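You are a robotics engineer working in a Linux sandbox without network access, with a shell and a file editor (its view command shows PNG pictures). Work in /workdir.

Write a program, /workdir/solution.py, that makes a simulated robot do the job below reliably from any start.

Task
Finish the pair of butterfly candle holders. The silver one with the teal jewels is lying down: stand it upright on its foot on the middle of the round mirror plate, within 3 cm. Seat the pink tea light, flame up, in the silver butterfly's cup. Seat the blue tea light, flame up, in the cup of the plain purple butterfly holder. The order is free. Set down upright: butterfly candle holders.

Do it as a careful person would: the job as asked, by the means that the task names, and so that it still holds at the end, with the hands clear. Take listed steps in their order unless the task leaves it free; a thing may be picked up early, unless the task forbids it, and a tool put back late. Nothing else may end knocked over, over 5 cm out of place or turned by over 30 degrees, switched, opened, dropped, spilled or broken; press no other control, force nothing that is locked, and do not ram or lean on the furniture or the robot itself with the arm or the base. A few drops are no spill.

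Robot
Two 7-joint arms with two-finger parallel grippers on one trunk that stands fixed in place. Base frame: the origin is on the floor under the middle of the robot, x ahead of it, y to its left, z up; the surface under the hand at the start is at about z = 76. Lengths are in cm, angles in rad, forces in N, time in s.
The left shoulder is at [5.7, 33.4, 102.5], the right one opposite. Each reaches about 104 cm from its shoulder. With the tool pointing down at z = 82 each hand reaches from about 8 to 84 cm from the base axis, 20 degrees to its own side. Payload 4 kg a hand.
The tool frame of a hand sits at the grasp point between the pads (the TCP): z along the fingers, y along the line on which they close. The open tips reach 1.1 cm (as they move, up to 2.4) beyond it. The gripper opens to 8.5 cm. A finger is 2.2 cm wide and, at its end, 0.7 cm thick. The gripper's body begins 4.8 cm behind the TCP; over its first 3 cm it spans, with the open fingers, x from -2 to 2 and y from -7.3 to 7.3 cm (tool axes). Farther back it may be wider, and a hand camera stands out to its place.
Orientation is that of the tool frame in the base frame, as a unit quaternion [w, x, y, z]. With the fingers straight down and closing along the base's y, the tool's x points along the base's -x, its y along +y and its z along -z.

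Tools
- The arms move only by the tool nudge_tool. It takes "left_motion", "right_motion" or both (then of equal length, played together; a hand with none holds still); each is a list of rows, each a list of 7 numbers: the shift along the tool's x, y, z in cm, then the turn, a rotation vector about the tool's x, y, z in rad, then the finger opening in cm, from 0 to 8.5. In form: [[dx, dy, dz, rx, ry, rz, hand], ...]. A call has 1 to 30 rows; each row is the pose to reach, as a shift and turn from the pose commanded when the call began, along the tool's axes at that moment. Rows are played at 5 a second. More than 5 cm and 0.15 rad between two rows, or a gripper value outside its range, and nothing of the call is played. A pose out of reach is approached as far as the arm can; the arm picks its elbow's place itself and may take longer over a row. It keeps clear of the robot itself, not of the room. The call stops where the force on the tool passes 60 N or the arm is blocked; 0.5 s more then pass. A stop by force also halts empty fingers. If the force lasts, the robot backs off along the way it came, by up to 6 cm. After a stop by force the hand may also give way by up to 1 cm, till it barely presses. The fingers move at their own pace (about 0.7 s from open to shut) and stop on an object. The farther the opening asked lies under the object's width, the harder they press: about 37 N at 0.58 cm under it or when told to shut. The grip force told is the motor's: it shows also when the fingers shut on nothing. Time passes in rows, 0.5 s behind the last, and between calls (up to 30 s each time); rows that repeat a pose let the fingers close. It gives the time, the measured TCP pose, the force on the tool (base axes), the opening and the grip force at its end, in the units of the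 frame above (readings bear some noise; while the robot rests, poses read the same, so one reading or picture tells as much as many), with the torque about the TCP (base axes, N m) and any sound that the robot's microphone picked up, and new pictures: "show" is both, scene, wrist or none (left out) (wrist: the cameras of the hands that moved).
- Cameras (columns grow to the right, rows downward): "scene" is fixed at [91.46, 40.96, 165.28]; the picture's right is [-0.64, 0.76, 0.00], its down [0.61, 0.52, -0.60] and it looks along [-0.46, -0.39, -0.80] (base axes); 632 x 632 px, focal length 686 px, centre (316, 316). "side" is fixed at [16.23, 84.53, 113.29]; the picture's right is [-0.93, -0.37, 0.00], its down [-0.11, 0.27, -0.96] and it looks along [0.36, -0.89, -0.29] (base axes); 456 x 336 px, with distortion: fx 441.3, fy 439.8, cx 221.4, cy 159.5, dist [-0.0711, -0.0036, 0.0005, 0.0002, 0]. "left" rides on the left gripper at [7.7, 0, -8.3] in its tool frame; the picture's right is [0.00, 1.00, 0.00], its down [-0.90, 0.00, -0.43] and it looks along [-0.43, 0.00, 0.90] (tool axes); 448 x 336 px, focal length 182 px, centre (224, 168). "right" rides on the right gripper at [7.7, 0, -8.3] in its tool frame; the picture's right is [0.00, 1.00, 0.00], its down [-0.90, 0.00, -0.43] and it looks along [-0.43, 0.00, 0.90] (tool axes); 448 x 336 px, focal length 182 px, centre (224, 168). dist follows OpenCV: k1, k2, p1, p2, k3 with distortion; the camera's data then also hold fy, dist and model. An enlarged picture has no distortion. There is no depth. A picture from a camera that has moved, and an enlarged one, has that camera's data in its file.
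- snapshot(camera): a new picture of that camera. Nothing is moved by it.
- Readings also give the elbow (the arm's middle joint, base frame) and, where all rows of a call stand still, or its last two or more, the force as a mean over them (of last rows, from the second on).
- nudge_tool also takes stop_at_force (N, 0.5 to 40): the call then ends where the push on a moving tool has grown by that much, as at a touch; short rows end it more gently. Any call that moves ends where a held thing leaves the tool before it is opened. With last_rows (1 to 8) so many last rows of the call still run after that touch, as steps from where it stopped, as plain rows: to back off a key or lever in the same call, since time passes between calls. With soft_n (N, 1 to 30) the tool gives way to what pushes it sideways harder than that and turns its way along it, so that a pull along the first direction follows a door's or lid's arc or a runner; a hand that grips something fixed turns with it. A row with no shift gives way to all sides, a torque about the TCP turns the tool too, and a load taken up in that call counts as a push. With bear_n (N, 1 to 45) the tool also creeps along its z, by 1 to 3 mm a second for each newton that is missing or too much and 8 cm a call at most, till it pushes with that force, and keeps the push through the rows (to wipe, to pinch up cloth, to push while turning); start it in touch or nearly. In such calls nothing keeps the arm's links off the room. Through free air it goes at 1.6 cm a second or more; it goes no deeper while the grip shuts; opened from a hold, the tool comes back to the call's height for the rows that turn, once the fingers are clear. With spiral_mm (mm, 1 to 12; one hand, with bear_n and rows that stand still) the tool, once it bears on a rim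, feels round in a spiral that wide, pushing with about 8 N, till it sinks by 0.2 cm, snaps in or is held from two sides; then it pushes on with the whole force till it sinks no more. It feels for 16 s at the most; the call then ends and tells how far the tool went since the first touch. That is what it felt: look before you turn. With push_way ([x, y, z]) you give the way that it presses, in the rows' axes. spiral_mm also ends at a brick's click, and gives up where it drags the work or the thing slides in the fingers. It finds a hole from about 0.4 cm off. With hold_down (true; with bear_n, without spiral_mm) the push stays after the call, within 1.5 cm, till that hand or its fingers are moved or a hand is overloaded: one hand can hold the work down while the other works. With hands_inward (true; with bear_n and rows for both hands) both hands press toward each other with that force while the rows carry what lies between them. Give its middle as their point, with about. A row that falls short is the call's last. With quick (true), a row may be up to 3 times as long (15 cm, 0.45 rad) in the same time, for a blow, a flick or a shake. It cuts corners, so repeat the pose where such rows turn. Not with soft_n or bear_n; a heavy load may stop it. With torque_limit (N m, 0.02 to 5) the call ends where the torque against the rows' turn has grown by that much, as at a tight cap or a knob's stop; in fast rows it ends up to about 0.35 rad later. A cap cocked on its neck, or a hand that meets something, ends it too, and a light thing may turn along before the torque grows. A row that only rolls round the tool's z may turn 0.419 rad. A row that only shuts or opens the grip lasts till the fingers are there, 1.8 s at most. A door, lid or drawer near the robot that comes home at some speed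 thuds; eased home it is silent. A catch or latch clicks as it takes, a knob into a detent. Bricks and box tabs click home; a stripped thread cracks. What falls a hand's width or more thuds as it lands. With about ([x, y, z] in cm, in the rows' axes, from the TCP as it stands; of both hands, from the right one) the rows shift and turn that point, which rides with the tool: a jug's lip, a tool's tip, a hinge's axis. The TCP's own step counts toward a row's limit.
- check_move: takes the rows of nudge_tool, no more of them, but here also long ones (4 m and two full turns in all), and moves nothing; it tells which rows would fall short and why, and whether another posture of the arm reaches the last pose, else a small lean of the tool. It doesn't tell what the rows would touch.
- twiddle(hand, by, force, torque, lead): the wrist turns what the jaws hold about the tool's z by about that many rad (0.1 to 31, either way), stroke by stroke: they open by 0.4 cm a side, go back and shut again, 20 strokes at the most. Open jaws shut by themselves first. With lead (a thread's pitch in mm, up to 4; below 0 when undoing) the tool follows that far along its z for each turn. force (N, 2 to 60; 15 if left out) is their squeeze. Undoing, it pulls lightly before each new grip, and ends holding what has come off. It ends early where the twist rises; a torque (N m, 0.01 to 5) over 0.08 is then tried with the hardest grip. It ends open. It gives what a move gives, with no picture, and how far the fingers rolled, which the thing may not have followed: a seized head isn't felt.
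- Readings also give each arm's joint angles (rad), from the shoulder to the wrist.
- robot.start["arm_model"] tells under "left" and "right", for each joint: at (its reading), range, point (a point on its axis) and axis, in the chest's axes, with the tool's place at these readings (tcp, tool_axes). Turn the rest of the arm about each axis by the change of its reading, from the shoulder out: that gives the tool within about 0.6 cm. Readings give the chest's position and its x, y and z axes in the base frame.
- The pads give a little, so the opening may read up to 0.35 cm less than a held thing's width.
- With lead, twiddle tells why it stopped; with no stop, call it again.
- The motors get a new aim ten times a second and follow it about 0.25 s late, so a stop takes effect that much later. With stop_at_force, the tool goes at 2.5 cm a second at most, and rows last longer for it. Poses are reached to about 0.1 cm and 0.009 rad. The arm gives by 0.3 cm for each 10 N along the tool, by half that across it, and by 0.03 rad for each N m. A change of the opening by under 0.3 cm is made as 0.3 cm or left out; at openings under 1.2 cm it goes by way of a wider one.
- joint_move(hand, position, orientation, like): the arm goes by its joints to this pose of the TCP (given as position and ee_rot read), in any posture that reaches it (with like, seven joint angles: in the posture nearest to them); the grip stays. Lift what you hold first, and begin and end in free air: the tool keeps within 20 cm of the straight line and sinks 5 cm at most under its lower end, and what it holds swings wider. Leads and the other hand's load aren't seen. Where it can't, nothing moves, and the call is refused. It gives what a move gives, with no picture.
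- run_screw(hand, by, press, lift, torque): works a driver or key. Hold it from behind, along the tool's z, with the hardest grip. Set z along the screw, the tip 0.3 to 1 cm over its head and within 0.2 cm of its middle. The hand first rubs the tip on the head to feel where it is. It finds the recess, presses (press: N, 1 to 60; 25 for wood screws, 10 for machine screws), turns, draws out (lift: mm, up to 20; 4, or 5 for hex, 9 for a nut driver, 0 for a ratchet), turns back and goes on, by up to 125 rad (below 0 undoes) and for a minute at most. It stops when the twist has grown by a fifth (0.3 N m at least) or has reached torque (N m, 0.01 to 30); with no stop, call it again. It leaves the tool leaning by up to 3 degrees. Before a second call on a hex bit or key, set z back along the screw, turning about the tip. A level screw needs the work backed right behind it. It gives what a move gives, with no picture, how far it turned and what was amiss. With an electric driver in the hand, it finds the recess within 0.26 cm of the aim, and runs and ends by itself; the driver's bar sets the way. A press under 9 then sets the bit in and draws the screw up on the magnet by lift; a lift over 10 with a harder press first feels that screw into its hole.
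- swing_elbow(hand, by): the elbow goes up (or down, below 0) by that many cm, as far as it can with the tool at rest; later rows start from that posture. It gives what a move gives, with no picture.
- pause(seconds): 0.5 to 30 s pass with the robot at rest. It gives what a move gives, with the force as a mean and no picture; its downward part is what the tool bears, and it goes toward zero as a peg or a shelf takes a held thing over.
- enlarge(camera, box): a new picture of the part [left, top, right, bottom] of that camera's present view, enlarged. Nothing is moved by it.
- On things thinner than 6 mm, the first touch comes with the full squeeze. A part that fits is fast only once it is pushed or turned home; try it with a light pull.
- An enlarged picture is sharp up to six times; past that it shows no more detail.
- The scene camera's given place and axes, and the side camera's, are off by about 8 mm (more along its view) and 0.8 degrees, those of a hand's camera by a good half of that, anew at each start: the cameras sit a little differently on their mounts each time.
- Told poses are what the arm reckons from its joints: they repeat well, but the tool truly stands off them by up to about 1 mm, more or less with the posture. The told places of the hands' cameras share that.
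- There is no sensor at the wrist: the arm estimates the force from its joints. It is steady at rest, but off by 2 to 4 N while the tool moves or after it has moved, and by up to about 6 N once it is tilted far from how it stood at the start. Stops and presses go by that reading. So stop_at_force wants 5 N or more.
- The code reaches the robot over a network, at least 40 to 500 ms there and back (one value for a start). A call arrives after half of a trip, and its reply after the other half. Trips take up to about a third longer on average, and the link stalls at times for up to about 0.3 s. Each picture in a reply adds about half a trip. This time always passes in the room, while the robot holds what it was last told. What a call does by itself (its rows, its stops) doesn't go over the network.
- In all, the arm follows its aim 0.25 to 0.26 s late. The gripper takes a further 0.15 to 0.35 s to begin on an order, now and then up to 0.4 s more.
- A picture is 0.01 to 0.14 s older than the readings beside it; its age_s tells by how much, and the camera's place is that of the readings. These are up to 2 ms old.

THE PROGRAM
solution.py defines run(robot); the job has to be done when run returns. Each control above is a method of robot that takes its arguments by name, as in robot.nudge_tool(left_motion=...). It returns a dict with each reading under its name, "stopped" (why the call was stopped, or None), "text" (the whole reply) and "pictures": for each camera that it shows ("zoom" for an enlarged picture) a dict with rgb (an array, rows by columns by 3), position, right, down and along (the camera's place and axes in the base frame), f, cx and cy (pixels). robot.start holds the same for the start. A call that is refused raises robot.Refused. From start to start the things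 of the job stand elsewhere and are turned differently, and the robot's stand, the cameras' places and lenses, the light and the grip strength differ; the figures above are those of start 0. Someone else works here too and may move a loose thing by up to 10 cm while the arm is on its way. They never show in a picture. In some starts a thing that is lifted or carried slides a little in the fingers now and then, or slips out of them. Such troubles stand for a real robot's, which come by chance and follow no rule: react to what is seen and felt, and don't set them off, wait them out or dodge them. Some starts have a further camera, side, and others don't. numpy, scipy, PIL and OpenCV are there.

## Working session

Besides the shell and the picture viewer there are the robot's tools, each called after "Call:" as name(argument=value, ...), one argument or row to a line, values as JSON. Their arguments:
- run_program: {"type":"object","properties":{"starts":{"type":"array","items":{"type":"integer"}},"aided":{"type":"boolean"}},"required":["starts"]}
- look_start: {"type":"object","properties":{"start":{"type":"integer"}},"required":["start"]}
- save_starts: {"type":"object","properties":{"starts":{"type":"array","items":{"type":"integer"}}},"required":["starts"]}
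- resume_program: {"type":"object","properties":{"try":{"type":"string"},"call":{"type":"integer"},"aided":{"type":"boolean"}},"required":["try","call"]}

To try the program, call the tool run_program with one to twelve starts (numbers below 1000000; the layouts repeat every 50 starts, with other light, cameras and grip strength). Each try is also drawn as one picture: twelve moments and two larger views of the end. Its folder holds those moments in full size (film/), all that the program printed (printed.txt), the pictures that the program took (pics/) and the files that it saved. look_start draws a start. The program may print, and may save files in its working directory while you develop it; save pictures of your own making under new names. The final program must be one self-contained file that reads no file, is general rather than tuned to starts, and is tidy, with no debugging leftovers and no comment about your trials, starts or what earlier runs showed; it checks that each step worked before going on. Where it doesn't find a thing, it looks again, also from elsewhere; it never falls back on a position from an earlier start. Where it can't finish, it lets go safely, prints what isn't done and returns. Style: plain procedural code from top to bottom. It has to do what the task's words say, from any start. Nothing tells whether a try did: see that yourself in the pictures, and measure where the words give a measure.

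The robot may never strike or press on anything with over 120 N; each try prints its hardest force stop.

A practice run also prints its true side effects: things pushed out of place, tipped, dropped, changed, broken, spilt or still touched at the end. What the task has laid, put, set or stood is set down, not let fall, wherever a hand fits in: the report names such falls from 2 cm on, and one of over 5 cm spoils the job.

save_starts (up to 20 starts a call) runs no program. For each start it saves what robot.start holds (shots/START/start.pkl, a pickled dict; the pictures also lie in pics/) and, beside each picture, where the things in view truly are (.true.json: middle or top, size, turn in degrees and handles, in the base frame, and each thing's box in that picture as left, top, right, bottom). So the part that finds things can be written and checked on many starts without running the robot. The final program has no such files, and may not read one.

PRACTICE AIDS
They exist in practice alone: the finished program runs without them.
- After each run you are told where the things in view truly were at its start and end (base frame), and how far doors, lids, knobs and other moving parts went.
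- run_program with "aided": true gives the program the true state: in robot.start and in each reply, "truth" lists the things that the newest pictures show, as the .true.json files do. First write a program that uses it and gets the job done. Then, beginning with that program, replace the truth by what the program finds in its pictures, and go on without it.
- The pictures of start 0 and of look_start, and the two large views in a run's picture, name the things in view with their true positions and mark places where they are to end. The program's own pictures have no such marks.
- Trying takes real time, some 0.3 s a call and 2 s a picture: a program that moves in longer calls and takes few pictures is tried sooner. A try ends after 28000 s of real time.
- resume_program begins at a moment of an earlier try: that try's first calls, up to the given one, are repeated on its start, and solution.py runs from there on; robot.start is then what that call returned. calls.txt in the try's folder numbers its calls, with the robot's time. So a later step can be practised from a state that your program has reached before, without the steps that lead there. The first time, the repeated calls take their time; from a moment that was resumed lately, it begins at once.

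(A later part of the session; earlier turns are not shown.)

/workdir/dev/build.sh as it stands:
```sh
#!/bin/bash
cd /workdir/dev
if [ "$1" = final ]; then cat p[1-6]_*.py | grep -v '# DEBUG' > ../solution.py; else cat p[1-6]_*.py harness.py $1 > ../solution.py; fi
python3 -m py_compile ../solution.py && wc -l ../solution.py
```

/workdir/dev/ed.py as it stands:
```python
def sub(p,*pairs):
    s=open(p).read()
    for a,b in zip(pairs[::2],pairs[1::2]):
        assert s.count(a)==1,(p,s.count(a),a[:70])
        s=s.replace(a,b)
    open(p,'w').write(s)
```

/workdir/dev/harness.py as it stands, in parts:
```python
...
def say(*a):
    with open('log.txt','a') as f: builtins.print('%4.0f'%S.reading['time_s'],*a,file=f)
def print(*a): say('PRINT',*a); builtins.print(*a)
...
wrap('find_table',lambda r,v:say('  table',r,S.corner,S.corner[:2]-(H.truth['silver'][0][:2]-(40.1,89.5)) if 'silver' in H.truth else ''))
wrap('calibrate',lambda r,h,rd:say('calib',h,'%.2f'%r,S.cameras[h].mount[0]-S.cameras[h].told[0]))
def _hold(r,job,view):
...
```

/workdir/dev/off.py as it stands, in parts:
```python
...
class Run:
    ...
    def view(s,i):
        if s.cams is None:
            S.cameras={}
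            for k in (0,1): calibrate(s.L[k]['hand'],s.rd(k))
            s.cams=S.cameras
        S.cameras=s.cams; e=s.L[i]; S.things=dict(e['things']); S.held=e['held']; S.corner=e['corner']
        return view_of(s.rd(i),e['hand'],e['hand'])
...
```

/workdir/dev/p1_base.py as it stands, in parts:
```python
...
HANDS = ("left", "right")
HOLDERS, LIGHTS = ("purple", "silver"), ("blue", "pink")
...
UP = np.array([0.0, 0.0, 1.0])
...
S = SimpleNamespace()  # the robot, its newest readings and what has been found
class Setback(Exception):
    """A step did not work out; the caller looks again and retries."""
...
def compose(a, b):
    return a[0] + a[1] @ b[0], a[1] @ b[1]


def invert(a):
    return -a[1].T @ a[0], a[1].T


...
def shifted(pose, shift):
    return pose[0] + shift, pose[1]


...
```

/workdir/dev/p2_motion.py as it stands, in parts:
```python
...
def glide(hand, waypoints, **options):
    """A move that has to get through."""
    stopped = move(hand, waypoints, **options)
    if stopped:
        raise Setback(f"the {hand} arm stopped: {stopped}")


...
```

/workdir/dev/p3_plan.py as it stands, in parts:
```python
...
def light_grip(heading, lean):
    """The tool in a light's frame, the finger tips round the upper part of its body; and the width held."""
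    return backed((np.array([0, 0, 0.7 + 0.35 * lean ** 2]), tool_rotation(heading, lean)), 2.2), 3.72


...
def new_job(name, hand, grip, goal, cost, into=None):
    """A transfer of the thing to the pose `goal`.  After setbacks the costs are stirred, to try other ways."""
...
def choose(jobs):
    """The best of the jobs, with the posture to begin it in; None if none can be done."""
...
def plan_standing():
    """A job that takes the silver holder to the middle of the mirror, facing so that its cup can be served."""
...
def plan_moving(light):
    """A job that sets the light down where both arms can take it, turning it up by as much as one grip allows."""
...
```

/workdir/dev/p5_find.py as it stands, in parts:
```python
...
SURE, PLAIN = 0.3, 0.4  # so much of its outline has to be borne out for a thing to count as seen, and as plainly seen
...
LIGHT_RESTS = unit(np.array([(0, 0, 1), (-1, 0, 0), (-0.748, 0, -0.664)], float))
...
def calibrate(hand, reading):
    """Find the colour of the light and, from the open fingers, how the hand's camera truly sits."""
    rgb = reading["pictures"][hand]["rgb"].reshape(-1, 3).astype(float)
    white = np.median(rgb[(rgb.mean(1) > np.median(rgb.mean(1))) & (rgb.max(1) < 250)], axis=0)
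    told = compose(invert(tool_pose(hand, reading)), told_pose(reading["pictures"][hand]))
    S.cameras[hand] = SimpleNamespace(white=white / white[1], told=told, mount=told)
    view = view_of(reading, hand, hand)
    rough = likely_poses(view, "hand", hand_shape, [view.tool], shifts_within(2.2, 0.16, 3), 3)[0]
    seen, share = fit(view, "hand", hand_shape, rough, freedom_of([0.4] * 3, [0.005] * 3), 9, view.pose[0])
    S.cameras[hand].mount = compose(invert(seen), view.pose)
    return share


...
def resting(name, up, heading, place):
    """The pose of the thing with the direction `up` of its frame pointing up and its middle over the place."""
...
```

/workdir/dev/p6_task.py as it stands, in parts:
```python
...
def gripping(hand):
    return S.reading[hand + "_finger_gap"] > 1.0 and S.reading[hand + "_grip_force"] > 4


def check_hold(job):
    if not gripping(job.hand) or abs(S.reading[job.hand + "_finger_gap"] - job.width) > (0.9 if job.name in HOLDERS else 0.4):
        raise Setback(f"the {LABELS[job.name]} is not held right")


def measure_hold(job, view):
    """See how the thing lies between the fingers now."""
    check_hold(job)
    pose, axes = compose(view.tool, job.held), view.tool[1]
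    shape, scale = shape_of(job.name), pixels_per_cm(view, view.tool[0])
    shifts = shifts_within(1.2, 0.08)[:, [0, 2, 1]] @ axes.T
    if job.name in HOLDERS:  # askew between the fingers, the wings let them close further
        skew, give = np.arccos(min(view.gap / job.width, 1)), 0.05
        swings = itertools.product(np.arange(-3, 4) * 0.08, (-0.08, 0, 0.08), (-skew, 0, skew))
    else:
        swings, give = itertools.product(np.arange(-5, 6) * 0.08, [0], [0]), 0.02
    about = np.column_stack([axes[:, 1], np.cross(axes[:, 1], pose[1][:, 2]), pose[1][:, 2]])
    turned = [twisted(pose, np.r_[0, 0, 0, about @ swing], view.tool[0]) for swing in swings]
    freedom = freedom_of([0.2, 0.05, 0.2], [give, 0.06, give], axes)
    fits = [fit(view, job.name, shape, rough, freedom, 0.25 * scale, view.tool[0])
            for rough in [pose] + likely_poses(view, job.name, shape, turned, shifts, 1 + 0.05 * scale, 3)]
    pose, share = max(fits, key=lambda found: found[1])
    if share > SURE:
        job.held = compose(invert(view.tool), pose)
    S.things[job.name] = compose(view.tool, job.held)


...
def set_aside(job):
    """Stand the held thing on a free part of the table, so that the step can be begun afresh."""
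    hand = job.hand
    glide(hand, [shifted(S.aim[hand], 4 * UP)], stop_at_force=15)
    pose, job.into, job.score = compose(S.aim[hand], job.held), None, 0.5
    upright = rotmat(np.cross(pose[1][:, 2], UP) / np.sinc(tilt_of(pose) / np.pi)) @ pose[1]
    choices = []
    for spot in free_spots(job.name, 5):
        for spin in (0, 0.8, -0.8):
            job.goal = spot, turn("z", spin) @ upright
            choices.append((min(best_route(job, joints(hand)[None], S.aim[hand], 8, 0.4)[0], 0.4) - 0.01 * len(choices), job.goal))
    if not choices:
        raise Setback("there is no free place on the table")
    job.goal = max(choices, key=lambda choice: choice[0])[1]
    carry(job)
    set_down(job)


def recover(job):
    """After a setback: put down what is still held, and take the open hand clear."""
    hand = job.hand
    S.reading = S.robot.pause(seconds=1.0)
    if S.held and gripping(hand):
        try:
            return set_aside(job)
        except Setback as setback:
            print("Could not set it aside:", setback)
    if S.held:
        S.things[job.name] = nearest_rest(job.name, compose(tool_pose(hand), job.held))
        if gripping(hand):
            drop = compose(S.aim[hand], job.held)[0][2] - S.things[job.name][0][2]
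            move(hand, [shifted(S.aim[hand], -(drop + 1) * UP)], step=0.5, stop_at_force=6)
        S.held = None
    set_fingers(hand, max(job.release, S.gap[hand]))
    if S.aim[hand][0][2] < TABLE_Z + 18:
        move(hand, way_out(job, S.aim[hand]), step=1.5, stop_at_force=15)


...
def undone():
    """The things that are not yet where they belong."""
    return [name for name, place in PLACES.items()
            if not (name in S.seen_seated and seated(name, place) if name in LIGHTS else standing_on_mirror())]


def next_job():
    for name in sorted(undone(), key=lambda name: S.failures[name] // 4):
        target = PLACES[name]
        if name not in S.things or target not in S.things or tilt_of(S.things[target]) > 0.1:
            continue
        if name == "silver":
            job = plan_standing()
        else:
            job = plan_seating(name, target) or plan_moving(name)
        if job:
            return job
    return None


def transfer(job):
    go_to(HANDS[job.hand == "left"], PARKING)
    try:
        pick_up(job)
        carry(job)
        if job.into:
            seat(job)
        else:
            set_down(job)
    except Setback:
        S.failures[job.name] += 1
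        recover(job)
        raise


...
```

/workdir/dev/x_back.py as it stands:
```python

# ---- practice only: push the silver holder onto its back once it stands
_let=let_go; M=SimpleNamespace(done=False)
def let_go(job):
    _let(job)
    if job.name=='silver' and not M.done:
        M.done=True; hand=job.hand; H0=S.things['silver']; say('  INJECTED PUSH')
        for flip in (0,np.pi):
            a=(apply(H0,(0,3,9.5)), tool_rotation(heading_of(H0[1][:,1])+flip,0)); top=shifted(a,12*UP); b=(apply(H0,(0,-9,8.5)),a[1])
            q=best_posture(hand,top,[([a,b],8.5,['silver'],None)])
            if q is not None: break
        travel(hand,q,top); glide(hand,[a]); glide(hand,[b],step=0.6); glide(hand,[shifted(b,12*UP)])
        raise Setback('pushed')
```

```bash
cd /workdir/dev && python3 - <<'EOF'
from ed import sub
sub('p6_task.py','''def check_hold(job):
''','''def check_hold(job):
    if not gripping(job.hand):
        S.reading = S.robot.pause(seconds=1.0)  # the grip force dips while a thing slides, so read it once more
''','''    glide(hand, [shifted(S.aim[hand], 4 * UP)], stop_at_force=15)
    pose, job.into''','''    if job.name in LIGHTS:
        glide(hand, [shifted(S.aim[hand], 4 * UP)], stop_at_force=15)
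    pose, job.into''','''    if not choices:
        raise Setback("there is no free place on the table")
    job.goal = max(choices, key=lambda choice: choice[0])[1]
''','''    score, job.goal = max(choices, key=lambda choice: choice[0], default=(-9, None))
    if job.goal is None or job.name in HOLDERS and score < 0:
        raise Setback("no free place on the table is within reach")
''')
sub('x_back.py','(0,3,9.5)','(0,4,10.3)','(0,-9,8.5)','(0,-9,8.0)','step=0.6','step=4.5')
EOF
./build.sh x_back.py
```

```text
1592 ../solution.py
```

Call:
run_program(
  starts=[45,46],
  aided=true,
)

```text
start 45: the program ran to its end; ended at 408 s after 204 calls; force stops 0; side effects: none; picture: runs/026_start45/film.png
truly, at the start (base frame, cm): jewelled butterfly candle holder middle [82.9, 5.3, 77.8], turned 154.0 degrees; mirror candle plate top [63.8, -7.1, 76.3], turned -77.0 degrees; pink battery tea light middle [67.8, 4.4, 77.8], turned -94.0 degrees; tea light cup top [85.1, 9.7, 79.0], turned 154.0 degrees; blue battery tea light middle [48.3, 28.5, 77.8], turned -117.0 degrees; plain holder cup top [49.9, -47.3, 76.4], turned 162.0 degrees; hot glue stick middle [76.9, -34.0, 87.3], turned 10.0 degrees; glue gun switch middle [78.9, -33.6, 89.3], slid to 0.0 (shut 0.0, open 0.7); plain butterfly candle holder middle [50.3, -46.6, 81.4], turned 154.0 degrees; mirror candle plate middle [63.8, -7.1, 76.1], turned -77.0 degrees; tweezers leg middle [77.0, 23.3, 76.4], turned to -0.0 degrees (shut 0.0, open 4.0); tweezers middle [77.7, 22.9, 76.5], turned 7.0 degrees; glue gun trigger middle [80.8, -33.3, 83.8], slid to -0.0 (shut 0.0, open 0.8); wax gem picker middle [79.0, 26.5, 76.3], turned -4.0 degrees; cordless glue gun middle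 [82.6, -33.0, 82.5], turned 10.0 degrees; hot glue stick middle [76.7, -17.3, 76.5], turned 123.0 degrees
truly, at the end (base frame, cm): jewelled butterfly candle holder middle [64.0, -7.0, 81.7], turned -150.0 degrees; mirror candle plate top [63.8, -7.1, 76.3], turned -77.0 degrees; pink battery tea light middle [64.4, -7.6, 78.5], turned 58.0 degrees; tea light cup top [64.4, -7.7, 76.7], turned -150.0 degrees; blue battery tea light middle [49.9, -47.4, 78.2], turned -82.0 degrees; plain holder cup top [49.9, -47.3, 76.4], turned 162.0 degrees; glue gun switch middle [78.9, -33.6, 89.3], slid to 0.0 (shut 0.0, open 0.7); hot glue stick middle [76.9, -34.0, 87.3], turned 10.0 degrees; lamp arm middle [92.9, -41.1, 117.2], turned to 0.0 degrees (shut -60.0, open 60.0)
truly, parts that move: glue gun switch slides from 0 (shut) to 7 (open) mm: 0 at the start, 0 to 0 on the way, 0 at the end; tweezers leg turns from 0 (shut) to 4 (open) degrees: -0 at the start, -0 to -0 on the way, -0 at the end; glue gun trigger slides from 0 (shut) to 8 (open) mm: -0 at the start, -0 to -0 on the way, -0 at the end; lamp arm turns from -60 (shut) to 60 (open) degrees: 0 at the start, 0 to 0 on the way, 0 at the end
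Setback: pushed
Done: the silver holder stands on the mirror and both tea lights are seated.

start 46: the program ran to its end; ended at 1517 s after 731 calls; force stops 0; side effects: butterfly holder was dropped, not set down; picture: runs/026_start46/film.png
truly, at the start (base frame, cm): jewelled butterfly candle holder middle [82.9, 0.3, 77.8], turned 154.0 degrees; mirror candle plate top [52.6, -2.3, 76.3], turned 2.0 degrees; pink battery tea light middle [49.8, 12.5, 77.8], turned -130.0 degrees; tea light cup top [85.1, 4.7, 79.0], turned 154.0 degrees; blue battery tea light middle [55.2, 37.8, 77.8], turned -122.0 degrees; plain holder cup top [54.3, -26.6, 76.4], turned -80.0 degrees; mirror candle plate middle [52.6, -2.3, 76.1], turned 2.0 degrees; plain butterfly candle holder middle [53.5, -26.6, 81.4], turned -88.0 degrees; seven-stone rhinestone strip middle [74.0, 29.1, 76.1], turned -86.0 degrees; seven-stone rhinestone strip middle [76.0, 29.3, 76.1], turned -86.0 degrees; seven-stone rhinestone strip middle [78.0, 29.4, 76.1], turned -86.0 degrees; tweezers leg middle [77.0, 18.3, 76.4], turned to -0.0 degrees (shut 0.0, open 4.0); tweezers middle [77.7, 17.9, 76.5], turned 7.0 degrees; wax gem picker middle [79.0, 21.5, 76.3], turned -4.0 degrees; spare rhinestone sheet middle [79.0, 29.5, 76.0], turned -86.0 degrees
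truly, at the end (base frame, cm): jewelled butterfly candle holder middle [44.9, 36.7, 1.8], turned 40.0 degrees; mirror candle plate top [52.6, -2.3, 76.3], turned 2.0 degrees; pink battery tea light middle [49.8, 12.5, 77.8], turned -130.0 degrees; tea light cup top [48.1, 32.9, 3.0], turned 40.0 degrees; blue battery tea light middle [54.3, -26.6, 78.2], turned 88.0 degrees; plain holder cup top [54.3, -26.6, 76.4], turned -80.0 degrees; plain butterfly candle holder middle [53.5, -26.6, 81.4], turned -88.0 degrees; mirror candle plate middle [52.6, -2.3, 76.1], turned 2.0 degrees; hot glue stick middle [76.9, -39.0, 87.3], turned 10.0 degrees; glue gun switch middle [78.9, -38.6, 89.3], slid to 0.0 (shut 0.0, open 0.7)
truly, parts that move: tweezers leg turns from 0 (shut) to 4 (open) degrees: -0 at the start, -0 to -0 on the way, -0 at the end; glue gun switch slides from 0 (shut) to 7 (open) mm: 0 at the start, 0 to 0 on the way, 0 at the end; glue gun trigger slides from 0 (shut) to 8 (open) mm: -0 at the start, -0 to -0 on the way, -0 at the end
Setback: pushed
Setback: nothing can be done with what is in view
Setback: nothing can be done with what is in view
Setback: nothing can be done with what is in view
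Setback: nothing can be done with what is in view
Setback: nothing can be done with what is in view
Setback: nothing can be done with what is in view
Setback: nothing can be done with what is in view
Setback: nothing can be done with what is in view
Setback: nothing can be done with what is in view
Setback: nothing can be done with what is in view
Setback: nothing can be done with what is in view
Setback: nothing can be done with what is in view
Setback: nothing can be done with what is in view
Setback: nothing can be done with what is in view
Setback: nothing can be done with what is in view
Not done: the silver holder is not in its place.
Not done: the pink tea light is not in its place.
```

```bash
cd /workdir; sed -n '/INJECTED/,/JOB pink/p' runs/026_start45/log.txt | cut -c1-150; grep -c . runs/026_start46/log.txt; sed -n '/INJECTED/,$p' runs/026_start46/log.txt | grep -E 'silver|INJ' | head -12 | cut -c1-150
```

```text
 202   INJECTED PUSH
 215 PRINT Setback: pushed
 233   find mirror True 0.55 [63.92 -7.02 75.96] tilt 0.00 err [0.12 0.08 0.01] 0.1deg (stale)
 233   find purple True 0.55 [ 50.87 -45.43  80.9 ] tilt 0.00 err [-0.    0.    0.05] 0.2deg (stale)
 233     search silver r #34 share 0.43 err [ 0.53  0.13 -0.29] 8.5deg BAD
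 233   find silver True 0.43 [59.45  1.57 80.83] tilt 0.00 err [ 0.53  0.13 -0.29] 8.5deg BAD
 233   find blue True 0.68 [ 49.9  -47.39  77.73] tilt 0.00 err [0.   0.01 0.18] 0.1deg
 233   find pink True 0.65 [67.99  4.54 77.22] tilt 0.00 err [0.19 0.14 0.07] 0.1deg
 233 JOB silver left into None score 0.68 chain 0.81 cost 0.02 goal [63.92 -7.02 76.26] -60 cpu 36
 271     track silver l #37 share 0.48 err [ 0.   -0.02 -0.15] 5.3deg
 276     track silver l #38 share 0.51 err [ 0.01 -0.07 -0.16] 5.1deg
 281     track silver l #39 share 0.45 err [ 0.01 -0.04 -0.13] 5.4deg
 290     hold silver #40 gap 7.35 36.5 [ 0.08 -0.01  0.04] [-0.12 -0.57  0.1 ] err [0.01 0.01 0.04] 0.8deg
 296     stop left stopped in row 8 (left hand): the force on the tool changed by as much as was asked; the c [63.11 -5.46 79.54] [-0.9, 0.9, 3.1]
 296   let go at [0.1  0.   0.12] stopped in row 8 (left hand): the force on the tool changed by as much as was asked; the commanded pose now lies on 
 302     track silver l #41 share 0.54 err [-0.01  0.06 -0.  ] 0.4deg
 320   find mirror True 0.60 [63.92 -7.02 75.96] tilt 0.00 err [0.12 0.08 0.01] 0.1deg (stale)
 320   find purple True 0.54 [ 50.87 -45.43  80.9 ] tilt 0.00 err [-0.    0.    0.05] 0.2deg (stale)
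 320   find silver True 0.49 [63.34 -5.82 81.15] tilt 0.01 err [-0.01  0.06 -0.  ] 0.4deg
 320   find blue True 0.69 [ 49.9  -47.39  77.73] tilt 0.00 err [0.   0.01 0.18] 0.1deg
 320   find pink True 0.64 [67.99  4.54 77.22] tilt 0.00 err [0.19 0.14 0.07] 0.1deg
 320 JOB pink right into silver score 0.70 chain 0.72 cost 0.00 goal [64.37 -7.62 76.69] -120 cpu 42
343
 262   INJECTED PUSH
 290     search silver r #46 share 0.23 err [ -0.13 -37.89  77.62] 131.9deg BAD
 290     search silver l #47 share 0.21 err [  4.18 -40.09  77.9 ] 113.5deg BAD
 290     search silver l #48 share 0.23 err [ 35.51 -25.55  77.6 ] 115.4deg BAD
 290     search silver r #49 share 0.25 err [ 36.05 -28.24  77.57] 117.8deg BAD
 290     search silver l #50 share 0.24 err [ 35.49 -25.54  77.6 ] 115.3deg BAD
 290     search silver r #51 share 0.24 err [ 35.87 -28.51  77.58] 116.7deg BAD
 290   find silver False 0.23 [44.77 -1.19 80.83] tilt 0.01 err [ -0.13 -37.89  77.62] 131.9deg BAD
 345     search silver r #58 share 0.25 err [ -0.05 -38.18  77.58] 119.9deg BAD
 345     search silver l #59 share 0.21 err [  5.35 -41.16  77.9 ] 125.2deg BAD
 345     search silver r #60 share 0.25 err [ 35.39 -29.14  77.57] 113.3deg BAD
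 345   find silver False 0.25 [44.85 -1.48 80.79] tilt 0.00 err [ -0.05 -38.18  77.58] 119.9deg BAD
```

```bash
cd /workdir/dev && grep -h ' calib ' ../runs/0[12]*/log.txt | awk '{print $4}' | sort -n | sed -n '1,5p;$p' | tr '\n' ' '; python3 - <<'EOF'
from ed import sub
sub('p5_find.py','''    S.cameras[hand].mount = compose(invert(seen), view.pose)
    return share
''','''    if share > SURE:
        S.cameras[hand].mount = compose(invert(seen), view.pose)
''')
sub('harness.py',"say('calib',h,'%.2f'%r,","say('calib',h,")
sub('p6_task.py','''def next_job():
''','''def plan_clearing():
    """A job that moves away a loose light which stands near the mirror or the silver holder."""
    for light in LIGHTS:
        if light in S.things and light in undone() and min(
                np.linalg.norm(S.things[light][0] - S.things[name][0]) for name in ("mirror", "silver")) < 14:
            return plan_moving(light)
    return None


def next_job():
''','''            job = plan_standing()
''','''            job = plan_standing() or plan_clearing()
''','''    except Setback:
        S.failures''','''    except (Setback, S.robot.Refused):
        S.failures''','''        except Setback as setback:
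            print("Setback:", setback)''','''        except (Setback, robot.Refused) as setback:
            print("Setback:", setback)''')
EOF
cat > x_block.py <<'EOF'

# ---- practice only: first stand the pink light on the mirror
_next=next_job; M=SimpleNamespace(done=False)
def next_job():
    if not M.done:
        M.done=True; say('  INJECTED BLOCK'); spot=S.things['mirror'][0]+(1.5,1,0)
        return choose([new_job('pink',h,light_grip(a,0),resting('pink',LIGHT_RESTS[0],0,spot),0) for h in HANDS for a in (0,1.57,3.14,4.7)])
    return _next()
EOF
./build.sh x_block.py
```

```text
0.72 0.75 0.75 0.76 0.76 0.94 1596 ../solution.py
```

Call:
run_program(
  starts=[42,40],
  aided=true,
)

```text
start 42: the program ran to its end; ended at 781 s after 403 calls; force stops 0; side effects: none; picture: runs/027_start42/film.png
truly, at the start (base frame, cm): jewelled butterfly candle holder middle [77.9, 0.3, 77.8], turned 154.0 degrees; mirror candle plate top [48.9, -5.3, 76.3], turned 26.0 degrees; pink battery tea light middle [57.2, 7.3, 77.8], turned -15.0 degrees; tea light cup top [80.1, 4.7, 79.0], turned 154.0 degrees; blue battery tea light middle [57.8, 25.8, 77.8], turned 128.0 degrees; plain holder cup top [51.2, -29.2, 76.4], turned -58.0 degrees; plain butterfly candle holder middle [50.5, -29.5, 81.4], turned -66.0 degrees; mirror candle plate middle [48.9, -5.3, 76.1], turned 26.0 degrees; hot glue stick middle [71.9, -39.0, 87.3], turned 10.0 degrees; hot glue stick middle [71.7, -22.3, 76.5], turned 123.0 degrees; hot glue stick middle [72.7, -21.6, 76.5], turned 128.0 degrees; seven-stone rhinestone strip middle [69.0, 29.2, 76.1], turned -86.0 degrees
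truly, at the end (base frame, cm): jewelled butterfly candle holder middle [49.3, -5.3, 81.7], turned -150.0 degrees; mirror candle plate top [48.9, -5.3, 76.3], turned 26.0 degrees; pink battery tea light middle [57.2, 8.6, 77.9], turned -31.0 degrees; tea light cup top [49.7, -6.0, 76.7], turned -150.0 degrees; blue battery tea light middle [51.2, -29.3, 78.2], turned -78.0 degrees; plain holder cup top [51.2, -29.2, 76.4], turned -58.0 degrees; plain butterfly candle holder middle [50.5, -29.5, 81.4], turned -66.0 degrees; mirror candle plate middle [48.9, -5.3, 76.1], turned 26.0 degrees; hot glue stick middle [71.9, -39.0, 87.3], turned 10.0 degrees; tweezers leg middle [72.0, 18.4, 76.4], turned to -0.0 degrees (shut 0.0, open 4.0); tweezers middle [72.7, 17.9, 76.5], turned 7.0 degrees; hot glue stick middle [71.7, -22.3, 76.5], turned 123.0 degrees; seven-stone rhinestone strip middle [69.0, 29.2, 76.1], turned -86.0 degrees; hot glue stick middle [72.7, -21.6, 76.5], turned 128.0 degrees; three-stone rhinestone strip middle [72.2, 11.2, 76.1], turned 121.0 degrees; three-stone rhinestone strip middle [72.6, 11.6, 76.1], turned 105.0 degrees
truly, parts that move: glue gun trigger slides from 0 (shut) to 8 (open) mm: -0 at the start, -0 to -0 on the way, -0 at the end; lamp arm turns from -60 (shut) to 60 (open) degrees: 0 at the start, 0 to 0 on the way, 0 at the end; tweezers leg turns from 0 (shut) to 4 (open) degrees: -0 at the start, -0 to -0 on the way, -0 at the end; pink tea light switch slides from 0 (shut) to 4 (open) mm: -0 at the start, -0 to -0 on the way, -0 at the end
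Setback: the pink tea light is not where it was
Setback: the right arm stopped: stopped in row 16 (right hand): the held thing left the tool; the commanded pose is now the measured one
Setback: nothing can be done with what is in view
Setback: nothing can be done with what is in view
Setback: nothing can be done with what is in view
Setback: nothing can be done with what is in view
Setback: nothing can be done with what is in view
Setback: nothing can be done with what is in view
Setback: nothing can be done with what is in view
Setback: nothing can be done with what is in view
Setback: nothing can be done with what is in view
Setback: nothing can be done with what is in view
Setback: nothing can be done with what is in view
Setback: nothing can be done with what is in view
Setback: nothing can be done with what is in view
Setback: nothing can be done with what is in view
Not done: the pink tea light is not in its place.

start 40: the program ran to its end; ended at 856 s after 390 calls; force stops 0; side effects: none; picture: runs/027_start40/film.png
truly, at the start (base frame, cm): jewelled butterfly candle holder middle [72.9, 5.3, 77.8], turned 154.0 degrees; mirror candle plate top [44.2, -5.5, 76.3], turned 151.0 degrees; pink battery tea light middle [41.5, 10.6, 77.8], turned -66.0 degrees; tea light cup top [75.1, 9.7, 79.0], turned 154.0 degrees; blue battery tea light middle [52.5, 21.8, 77.8], turned -25.0 degrees; plain holder cup top [47.4, -47.6, 76.4], turned -14.0 degrees; glue gun switch middle [68.9, -33.6, 89.3], slid to 0.0 (shut 0.0, open 0.7); hot glue stick middle [66.9, -34.0, 87.3], turned 10.0 degrees; glue gun trigger middle [70.8, -33.3, 83.8], slid to -0.0 (shut 0.0, open 0.8); cordless glue gun middle [72.6, -33.0, 82.5], turned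 10.0 degrees; hot glue stick middle [66.7, -17.3, 76.5], turned 123.0 degrees; mirror candle plate middle [44.2, -5.5, 76.1], turned 151.0 degrees; hot glue stick middle [67.7, -16.6, 76.5], turned 128.0 degrees; silicone glue mat middle [71.7, -29.4, 76.1], turned -88.0 degrees; plain butterfly candle holder middle [47.1, -48.3, 81.4], turned -22.0 degrees; lamp arm middle [82.9, -41.1, 117.2], turned to 0.0 degrees (shut -60.0, open 60.0)
truly, at the end (base frame, cm): jewelled butterfly candle holder middle [44.2, -5.4, 81.7], turned 165.0 degrees; mirror candle plate top [44.2, -5.5, 76.3], turned 151.0 degrees; pink battery tea light middle [44.1, -6.2, 78.5], turned 155.0 degrees; tea light cup top [44.0, -6.2, 76.7], turned 165.0 degrees; blue battery tea light middle [47.4, -47.7, 78.2], turned -138.0 degrees; plain holder cup top [47.4, -47.6, 76.4], turned -14.0 degrees; lamp arm middle [82.9, -41.1, 117.2], turned to 0.0 degrees (shut -60.0, open 60.0); glue gun switch middle [68.9, -33.6, 89.3], slid to 0.0 (shut 0.0, open 0.7); hot glue stick middle [66.9, -34.0, 87.3], turned 10.0 degrees; glue gun trigger middle [70.8, -33.3, 83.8], slid to -0.0 (shut 0.0, open 0.8); cordless glue gun middle [72.6, -33.0, 82.5], turned 10.0 degrees
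truly, parts that move: glue gun switch slides from 0 (shut) to 7 (open) mm: 0 at the start, 0 to 0 on the way, 0 at the end; glue gun trigger slides from 0 (shut) to 8 (open) mm: -0 at the start, -0 to -0 on the way, -0 at the end; lamp arm turns from -60 (shut) to 60 (open) degrees: 0 at the start, 0 to 0 on the way, 0 at the end; tweezers leg turns from 0 (shut) to 4 (open) degrees: -0 at the start, -0 to -0 on the way, -0 at the end
Could not set it aside: the silver holder is not where it was
Setback: the right arm stopped: stopped in row 3 (right hand): the force on the tool changed by as much as was asked; the commanded pose now lies on the row's line, as far along as the tool got
Setback: the left arm stopped: stopped in row 3 (left hand): the force on the tool changed by as much as was asked; the commanded pose now lies on the row's line, as far along as the tool got
Setback: the right arm stopped: stopped in row 3 (right hand): the force on the tool changed by as much as was asked; the commanded pose now lies on the row's line, as far along as the tool got
Setback: the left arm stopped: stopped in row 3 (left hand): the force on the tool changed by as much as was asked; the commanded pose now lies on the row's line, as far along as the tool got
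Done: the silver holder stands on the mirror and both tea lights are seated.
```

```bash
cd /workdir && grep -v 'find.*True.*\(mirror\|purple\)' runs/027_start42/log.txt | sed -n '/JOB silver/,$p' | grep -v -E 'find (mirror|purple|blue|silver) True' | cut -c1-160 | sed -n 8,40p; echo; grep -E 'JOB|PRINT|stop|let go|hold |ASIDE|BAD|find (mirror|silver|pink)' runs/027_start40/log.txt | cut -c1-165 | head -70
```

```text
 276     track silver r #38 share 0.52 err [0.02 0.06 0.07] 0.5deg
 290   find pink True 0.56 [61.05 13.71 77.28] tilt 0.00 err [-0.05  0.01  0.13] 0.1deg
 290 JOB pink right into silver score 1.00 chain 1.00 cost 0.01 goal [49.71 -5.89 76.75] -150 cpu 36
 324     track pink r #46 share 0.57 err [ 0.14 -0.05  0.2 ] 0.2deg
 329     track pink r #47 share 0.54 err [ 0.14 -0.08  0.15] 0.2deg
 334     track pink r #48 share 0.61 err [ 0.19 -0.08  0.14] 0.1deg
 344     stop right stopped in row 16 (right hand): the held thing left the tool; the commanded pose is now th [67.41 -3.53 84.41] [0.0, -0.1, 0.2]
 353 PRINT Setback: the right arm stopped: stopped in row 16 (right hand): the held thing left the tool; the commanded pose is now the measured one
 366     search pink r #57 share 0.00 
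 366     search pink l #58 share 0.03 err [  3.2  -10.77  -0.54] 133.0deg BAD
 366     search pink l #59 share 0.50 err [ 0.36  0.72 -0.  ] 94.5deg BAD
 366   find pink True 0.50 [66.02  7.39 77.74] tilt 2.29 err [ 0.36  0.72 -0.  ] 94.5deg BAD
 366 JOB pink left into None score 1.00 chain 1.00 cost 0.00 goal [57.74 10.02 77.82] -32 cpu 47
 401     track pink l #60 share 0.55 err [0.53 0.66 0.08] 93.8deg BAD
 406     track pink l #61 share 0.57 err [0.55 0.67 0.01] 93.8deg BAD
 411     track pink l #62 share 0.56 err [ 0.54  0.65 -0.01] 94.0deg BAD
 425     hold pink #63 gap 3.72 27.8 [-0.24  0.02  0.16] [-0.19 -1.85 -0.04] err [ 0.56  0.88 -0.01] 179.1deg BAD
 430     stop left stopped in row 8 (left hand): the force on the tool changed by as much as was asked; the c [57.84 10.33 79.16] [2.0, 1.8, 2.6]
 430   let go at [-0.01  0.11  0.  ] stopped in row 8 (left hand): the force on the tool changed by as much as was asked; the commanded pose now lies on the row
 436     track pink l #64 share 0.42 err [0.68 1.11 0.06] 179.6deg BAD
 459   find pink True 0.43 [57.55  9.15 77.96] tilt 1.56 err [0.68 1.11 0.06] 179.6deg BAD
 459 PRINT Setback: nothing can be done with what is in view
 480     search silver r #76 share 0.56 err [ 0.16 -0.09 -0.02] 0.6deg
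 480     search pink l #78 share 0.38 err [ 0.57  1.14 -0.02] 179.7deg BAD
 480     search pink r #79 share 0.51 err [0.9  1.02 0.  ] 179.4deg BAD
 480   find pink True 0.51 [57.76  9.07 77.9 ] tilt 1.57 err [0.9  1.02 0.  ] 179.4deg BAD
 480 PRINT Setback: nothing can be done with what is in view
 513     search silver l #84 share 0.16 err [27.61 13.34 -0.36] 124.7deg BAD
 513   find silver False 0.08 [76.26  9.16 80.79] tilt 0.00 err [27.61 13.34 -0.36] 124.7deg BAD
 513     search pink l #86 share 0.09 err [12.83 12.27 -0.7 ] 90.0deg BAD
 513   find pink False 0.09 [69.7  20.32 77.2 ] tilt 0.00 err [12.83 12.27 -0.7 ] 90.0deg BAD
 533     search silver r #89 share 0.53 err [0.11 0.07 0.06] 0.9deg
 533     search pink l #90 share 0.32 err [ 0.66  1.19 -0.04] 179.2deg BAD

   9   find mirror True 0.51 [44.14 -5.51 75.97] tilt 0.00 err [-0.06 -0.01  0.02] 0.2deg (stale)
   9   find silver False 0.00
   9   find pink True 0.52 [41.38 10.61 77.27] tilt 0.00 err [-0.12  0.01  0.12] 0.2deg
  30   find silver True 0.42 [72.62  5.26 79.27] tilt 1.97 err [-0.28 -0.03  0.06] 0.3deg
  30 JOB pink left into None score 1.00 chain 1.00 cost 0.00 goal [45.64 -4.51 76.3 ] 90 cpu 13
  86     hold pink #14 gap 3.75 16.1 [ 0.04  0.01 -0.03] [-0.45 -0.63 -0.01] err [-0.01 -0.03  0.04] 0.8deg
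  91     stop left stopped in row 7 (left hand): the force on the tool changed by as much as was asked; the c [45.58 -4.47 79.22] [0.5, 0.9, 1.6]
  91   let go at [0.01 0.05 0.05] stopped in row 7 (left hand): the force on the tool changed by as much as was asked; the commanded pose now lies on the row's line,
 119   find mirror True 0.56 [44.14 -5.51 75.97] tilt 0.00 err [-0.06 -0.01  0.02] 0.2deg (stale)
 119   find silver True 0.52 [72.62  5.26 79.27] tilt 1.97 err [-0.28 -0.03  0.06] 0.3deg
 119   find pink True 0.68 [45.62 -4.51 77.59] tilt 0.00 err [ 0.02 -0.11  0.14] 0.1deg
 119 JOB blue right into purple score 1.00 chain 0.90 cost 0.00 goal [ 47.6  -47.52  76.4 ] -22 cpu 19
 186     hold blue #26 gap 3.75 16.2 [ 0.02 -0.01 -0.02] [ 0.16 -0.21 -0.04] err [-0.04 -0.03  0.07] 0.2deg
 192     hold blue #27 gap 3.75 15.8 [ 0.02 -0.01 -0.01] [ 0.25 -0.15 -0.06] err [-0.04 -0.1   0.05] 0.4deg
 199     hold blue #28 gap 3.75 15.3 [-0.02 -0.01  0.01] [ 0.29 -0.48 -0.07] err [-0.1  -0.06  0.  ] 0.4deg
 199   let go at [0.02 0.03 0.85] None
 223   find mirror True 0.58 [44.14 -5.51 75.97] tilt 0.00 err [-0.06 -0.01  0.02] 0.2deg (stale)
 223   find silver True 0.51 [72.62  5.26 79.27] tilt 1.97 err [-0.28 -0.03  0.06] 0.3deg
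 223   find pink True 0.67 [45.62 -4.51 77.59] tilt 0.00 err [ 0.02 -0.11  0.14] 0.1deg
 223 JOB silver right into None score 0.49 chain 0.44 cost 0.00 goal [44.14 -5.51 76.27] 0 cpu 37
 286     hold silver #40 gap 7.35 40.8 [ 0.32 -0.01  0.16] [0.02 3.89 0.02] err [ 0.07 -0.03 -0.14] 9.9deg BAD
 289     stop right stopped in row 3 (right hand): the force on the tool changed by as much as was asked; the  [42.6  -5.4  83.04] [0.0, -2.4, 4.0]
 291   SET ASIDE
 299     hold silver #41 gap 7.35 40.9 [-0.3  -0.15  1.75] [-1.07 13.15  5.73] err [ 0.4  -0.16 -1.6 ] 11.6deg BAD
 306   let go at [ 0.05  0.04 -0.8 ] None
 312     track silver r #42 share 0.12 err [-0.1   1.67 -0.05] 16.7deg BAD
 312 PRINT Could not set it aside: the silver holder is not where it was
 320 PRINT Setback: the right arm stopped: stopped in row 3 (right hand): the force on the tool changed by as much as was asked; the commanded pose now lies on the r
 334   find mirror True 0.58 [44.14 -5.51 75.97] tilt 0.00 err [-0.06 -0.01  0.02] 0.2deg (stale)
 334   find silver True 0.47 [50.57 12.05 80.84] tilt 0.01 err [ 0.02 -0.01 -0.01] 0.6deg
 334   find pink True 0.67 [45.62 -4.51 77.59] tilt 0.00 err [-0.08 -0.21  0.14] 0.1deg
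 334 JOB silver left into None score 0.70 chain 0.44 cost 0.01 goal [44.14 -5.51 76.27] 15 cpu 63
 408     hold silver #54 gap 7.35 41.1 [0.32 0.04 0.27] [-0.29  4.61 -0.23] err [ 0.08 -0.03 -0.27] 11.6deg BAD
 411     stop left stopped in row 3 (left hand): the force on the tool changed by as much as was asked; the c [42.67 -6.03 83.11] [-0.7, -0.3, 1.0]
 413   SET ASIDE
 422     hold silver #55 gap 7.35 40.5 [0.35 0.02 0.27] [-0.17  5.22 -0.16] err [ 0.04 -0.05 -0.06] 1.7deg
 427     stop left stopped in row 8 (left hand): the force on the tool changed by as much as was asked; the c [50.69 11.59 79.26] [-0.6, -0.1, 0.9]
 427   let go at [0.13 0.05 0.05] stopped in row 8 (left hand): the force on the tool changed by as much as was asked; the commanded pose now lies on the row's line,
 434 PRINT Setback: the left arm stopped: stopped in row 3 (left hand): the force on the tool changed by as much as was asked; the commanded pose now lies on the row
 448   find mirror True 0.83 [44.14 -5.51 75.97] tilt 0.00 err [-0.06 -0.01  0.02] 0.2deg (stale)
 448   find silver True 0.48 [51.13 11.65 80.9 ] tilt 0.00 err [-0.02 -0.11  0.05] 0.3deg
 448   find pink True 0.67 [45.62 -4.51 77.59] tilt 0.00 err [-0.28 -0.11  0.14] 0.1deg
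 448 JOB silver right into None score 0.73 chain 0.41 cost 0.02 goal [44.14 -5.51 76.27] 75 cpu 81
 510     hold silver #67 gap 7.35 40.4 [0.31 0.02 0.27] [ 0.22  3.94 -0.45] err [ 0.06  0.   -0.17] 9.6deg BAD
 512     stop right stopped in row 3 (right hand): the force on the tool changed by as much as was asked; the  [43.76 -7.01 83.12] [0.8, -3.1, 2.5]
 514   SET ASIDE
 522     hold silver #68 gap 7.35 40.7 [-0.01 -0.05  0.7 ] [ 2.47  9.17 -2.69] err [-0.08 -0.29 -0.7 ] 6.8deg
 528     stop right stopped in row 9 (right hand): the force on the tool changed by as much as was asked; the  [51.87 10.43 79.73] [-0.5, -2.9, 2.3]
 528   let go at [-0.03  0.11 -0.14] stopped in row 9 (right hand): the force on the tool changed by as much as was asked; the commanded pose now lies on the row's l
 534 PRINT Setback: the right arm stopped: stopped in row 3 (right hand): the force on the tool changed by as much as was asked; the commanded pose now lies on the r
 554   find mirror True 0.82 [44.14 -5.51 75.97] tilt 0.00 err [-0.06 -0.01  0.02] 0.2deg (stale)
 554   find silver True 0.61 [52.12 10.79 80.93] tilt 0.01 err [ 0.04 -0.18  0.08] 0.7deg
 554   find pink True 0.67 [45.62 -4.51 77.59] tilt 0.00 err [-0.28 -0.21  0.14] 0.1deg
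 554 JOB silver left into None score 0.46 chain 0.42 cost 0.34 goal [44.14 -5.51 76.27] 30 cpu 104
 623     hold silver #80 gap 7.35 39.9 [0.11 0.   0.18] [ 0.18 -0.05 -0.16] err [ 0.09 -0.04  0.02] 2.1deg
 626     stop left stopped in row 3 (left hand): the force on the tool changed by as much as was asked; the c [42.77 -6.45 83.24] [0.8, -0.4, -0.2]
 628   SET ASIDE
 637     hold silver #81 gap 7.35 40.0 [0.05 0.01 0.12] [-0.18 -1.21 -0.18] err [ 0.04 -0.03  0.03] 0.5deg
 642     stop left stopped in row 8 (left hand): the force on the tool changed by as much as was asked; the c [50.74 11.04 79.31] [-0.2, -1.5, -2.0]
 642   let go at [ 0.05 -0.01  0.07] stopped in row 8 (left hand): the force on the tool changed by as much as was asked; the commanded pose now lies on the row's li
 649 PRINT Setback: the left arm stopped: stopped in row 3 (left hand): the force on the tool changed by as much as was asked; the commanded pose now lies on the row
 664   find mirror True 0.57 [44.14 -5.51 75.97] tilt 0.00 err [-0.06 -0.01  0.02] 0.2deg (stale)
 664   find silver True 0.48 [51.24 11.29 80.93] tilt 0.01 err [ 0.07 -0.06  0.08] 0.5deg
 664   find pink True 0.67 [45.62 -4.51 77.59] tilt 0.00 err [-0.48 -0.21  0.14] 0.1deg
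 664 JOB pink left into silver score 1.00 chain 0.83 cost 0.00 goal [53.08 12.3  76.48] 90 cpu 116
 719     hold pink #93 gap 3.73 15.4 [ 0.11  0.01 -0.07] [-0.    0.16 -0.01] err [ 0.04 -0.04 -0.01] 0.4deg
 725     hold pink #94 gap 3.73 15.5 [ 0.11  0.   -0.06] [-0.01  0.29 -0.01] err [ 0.09 -0.09 -0.03] 0.5deg
 731     hold pink #95 gap 3.73 15.5 [ 0.13  0.01 -0.08] [-0.16  0.46  0.03] err [0.04 0.   0.02] 0.7deg
 731   let go at [-0.02  0.03  0.98] None
 756   find mirror True 0.80 [44.14 -5.51 75.97] tilt 0.00 err [-0.06 -0.01  0.02] 0.2deg (stale)
```

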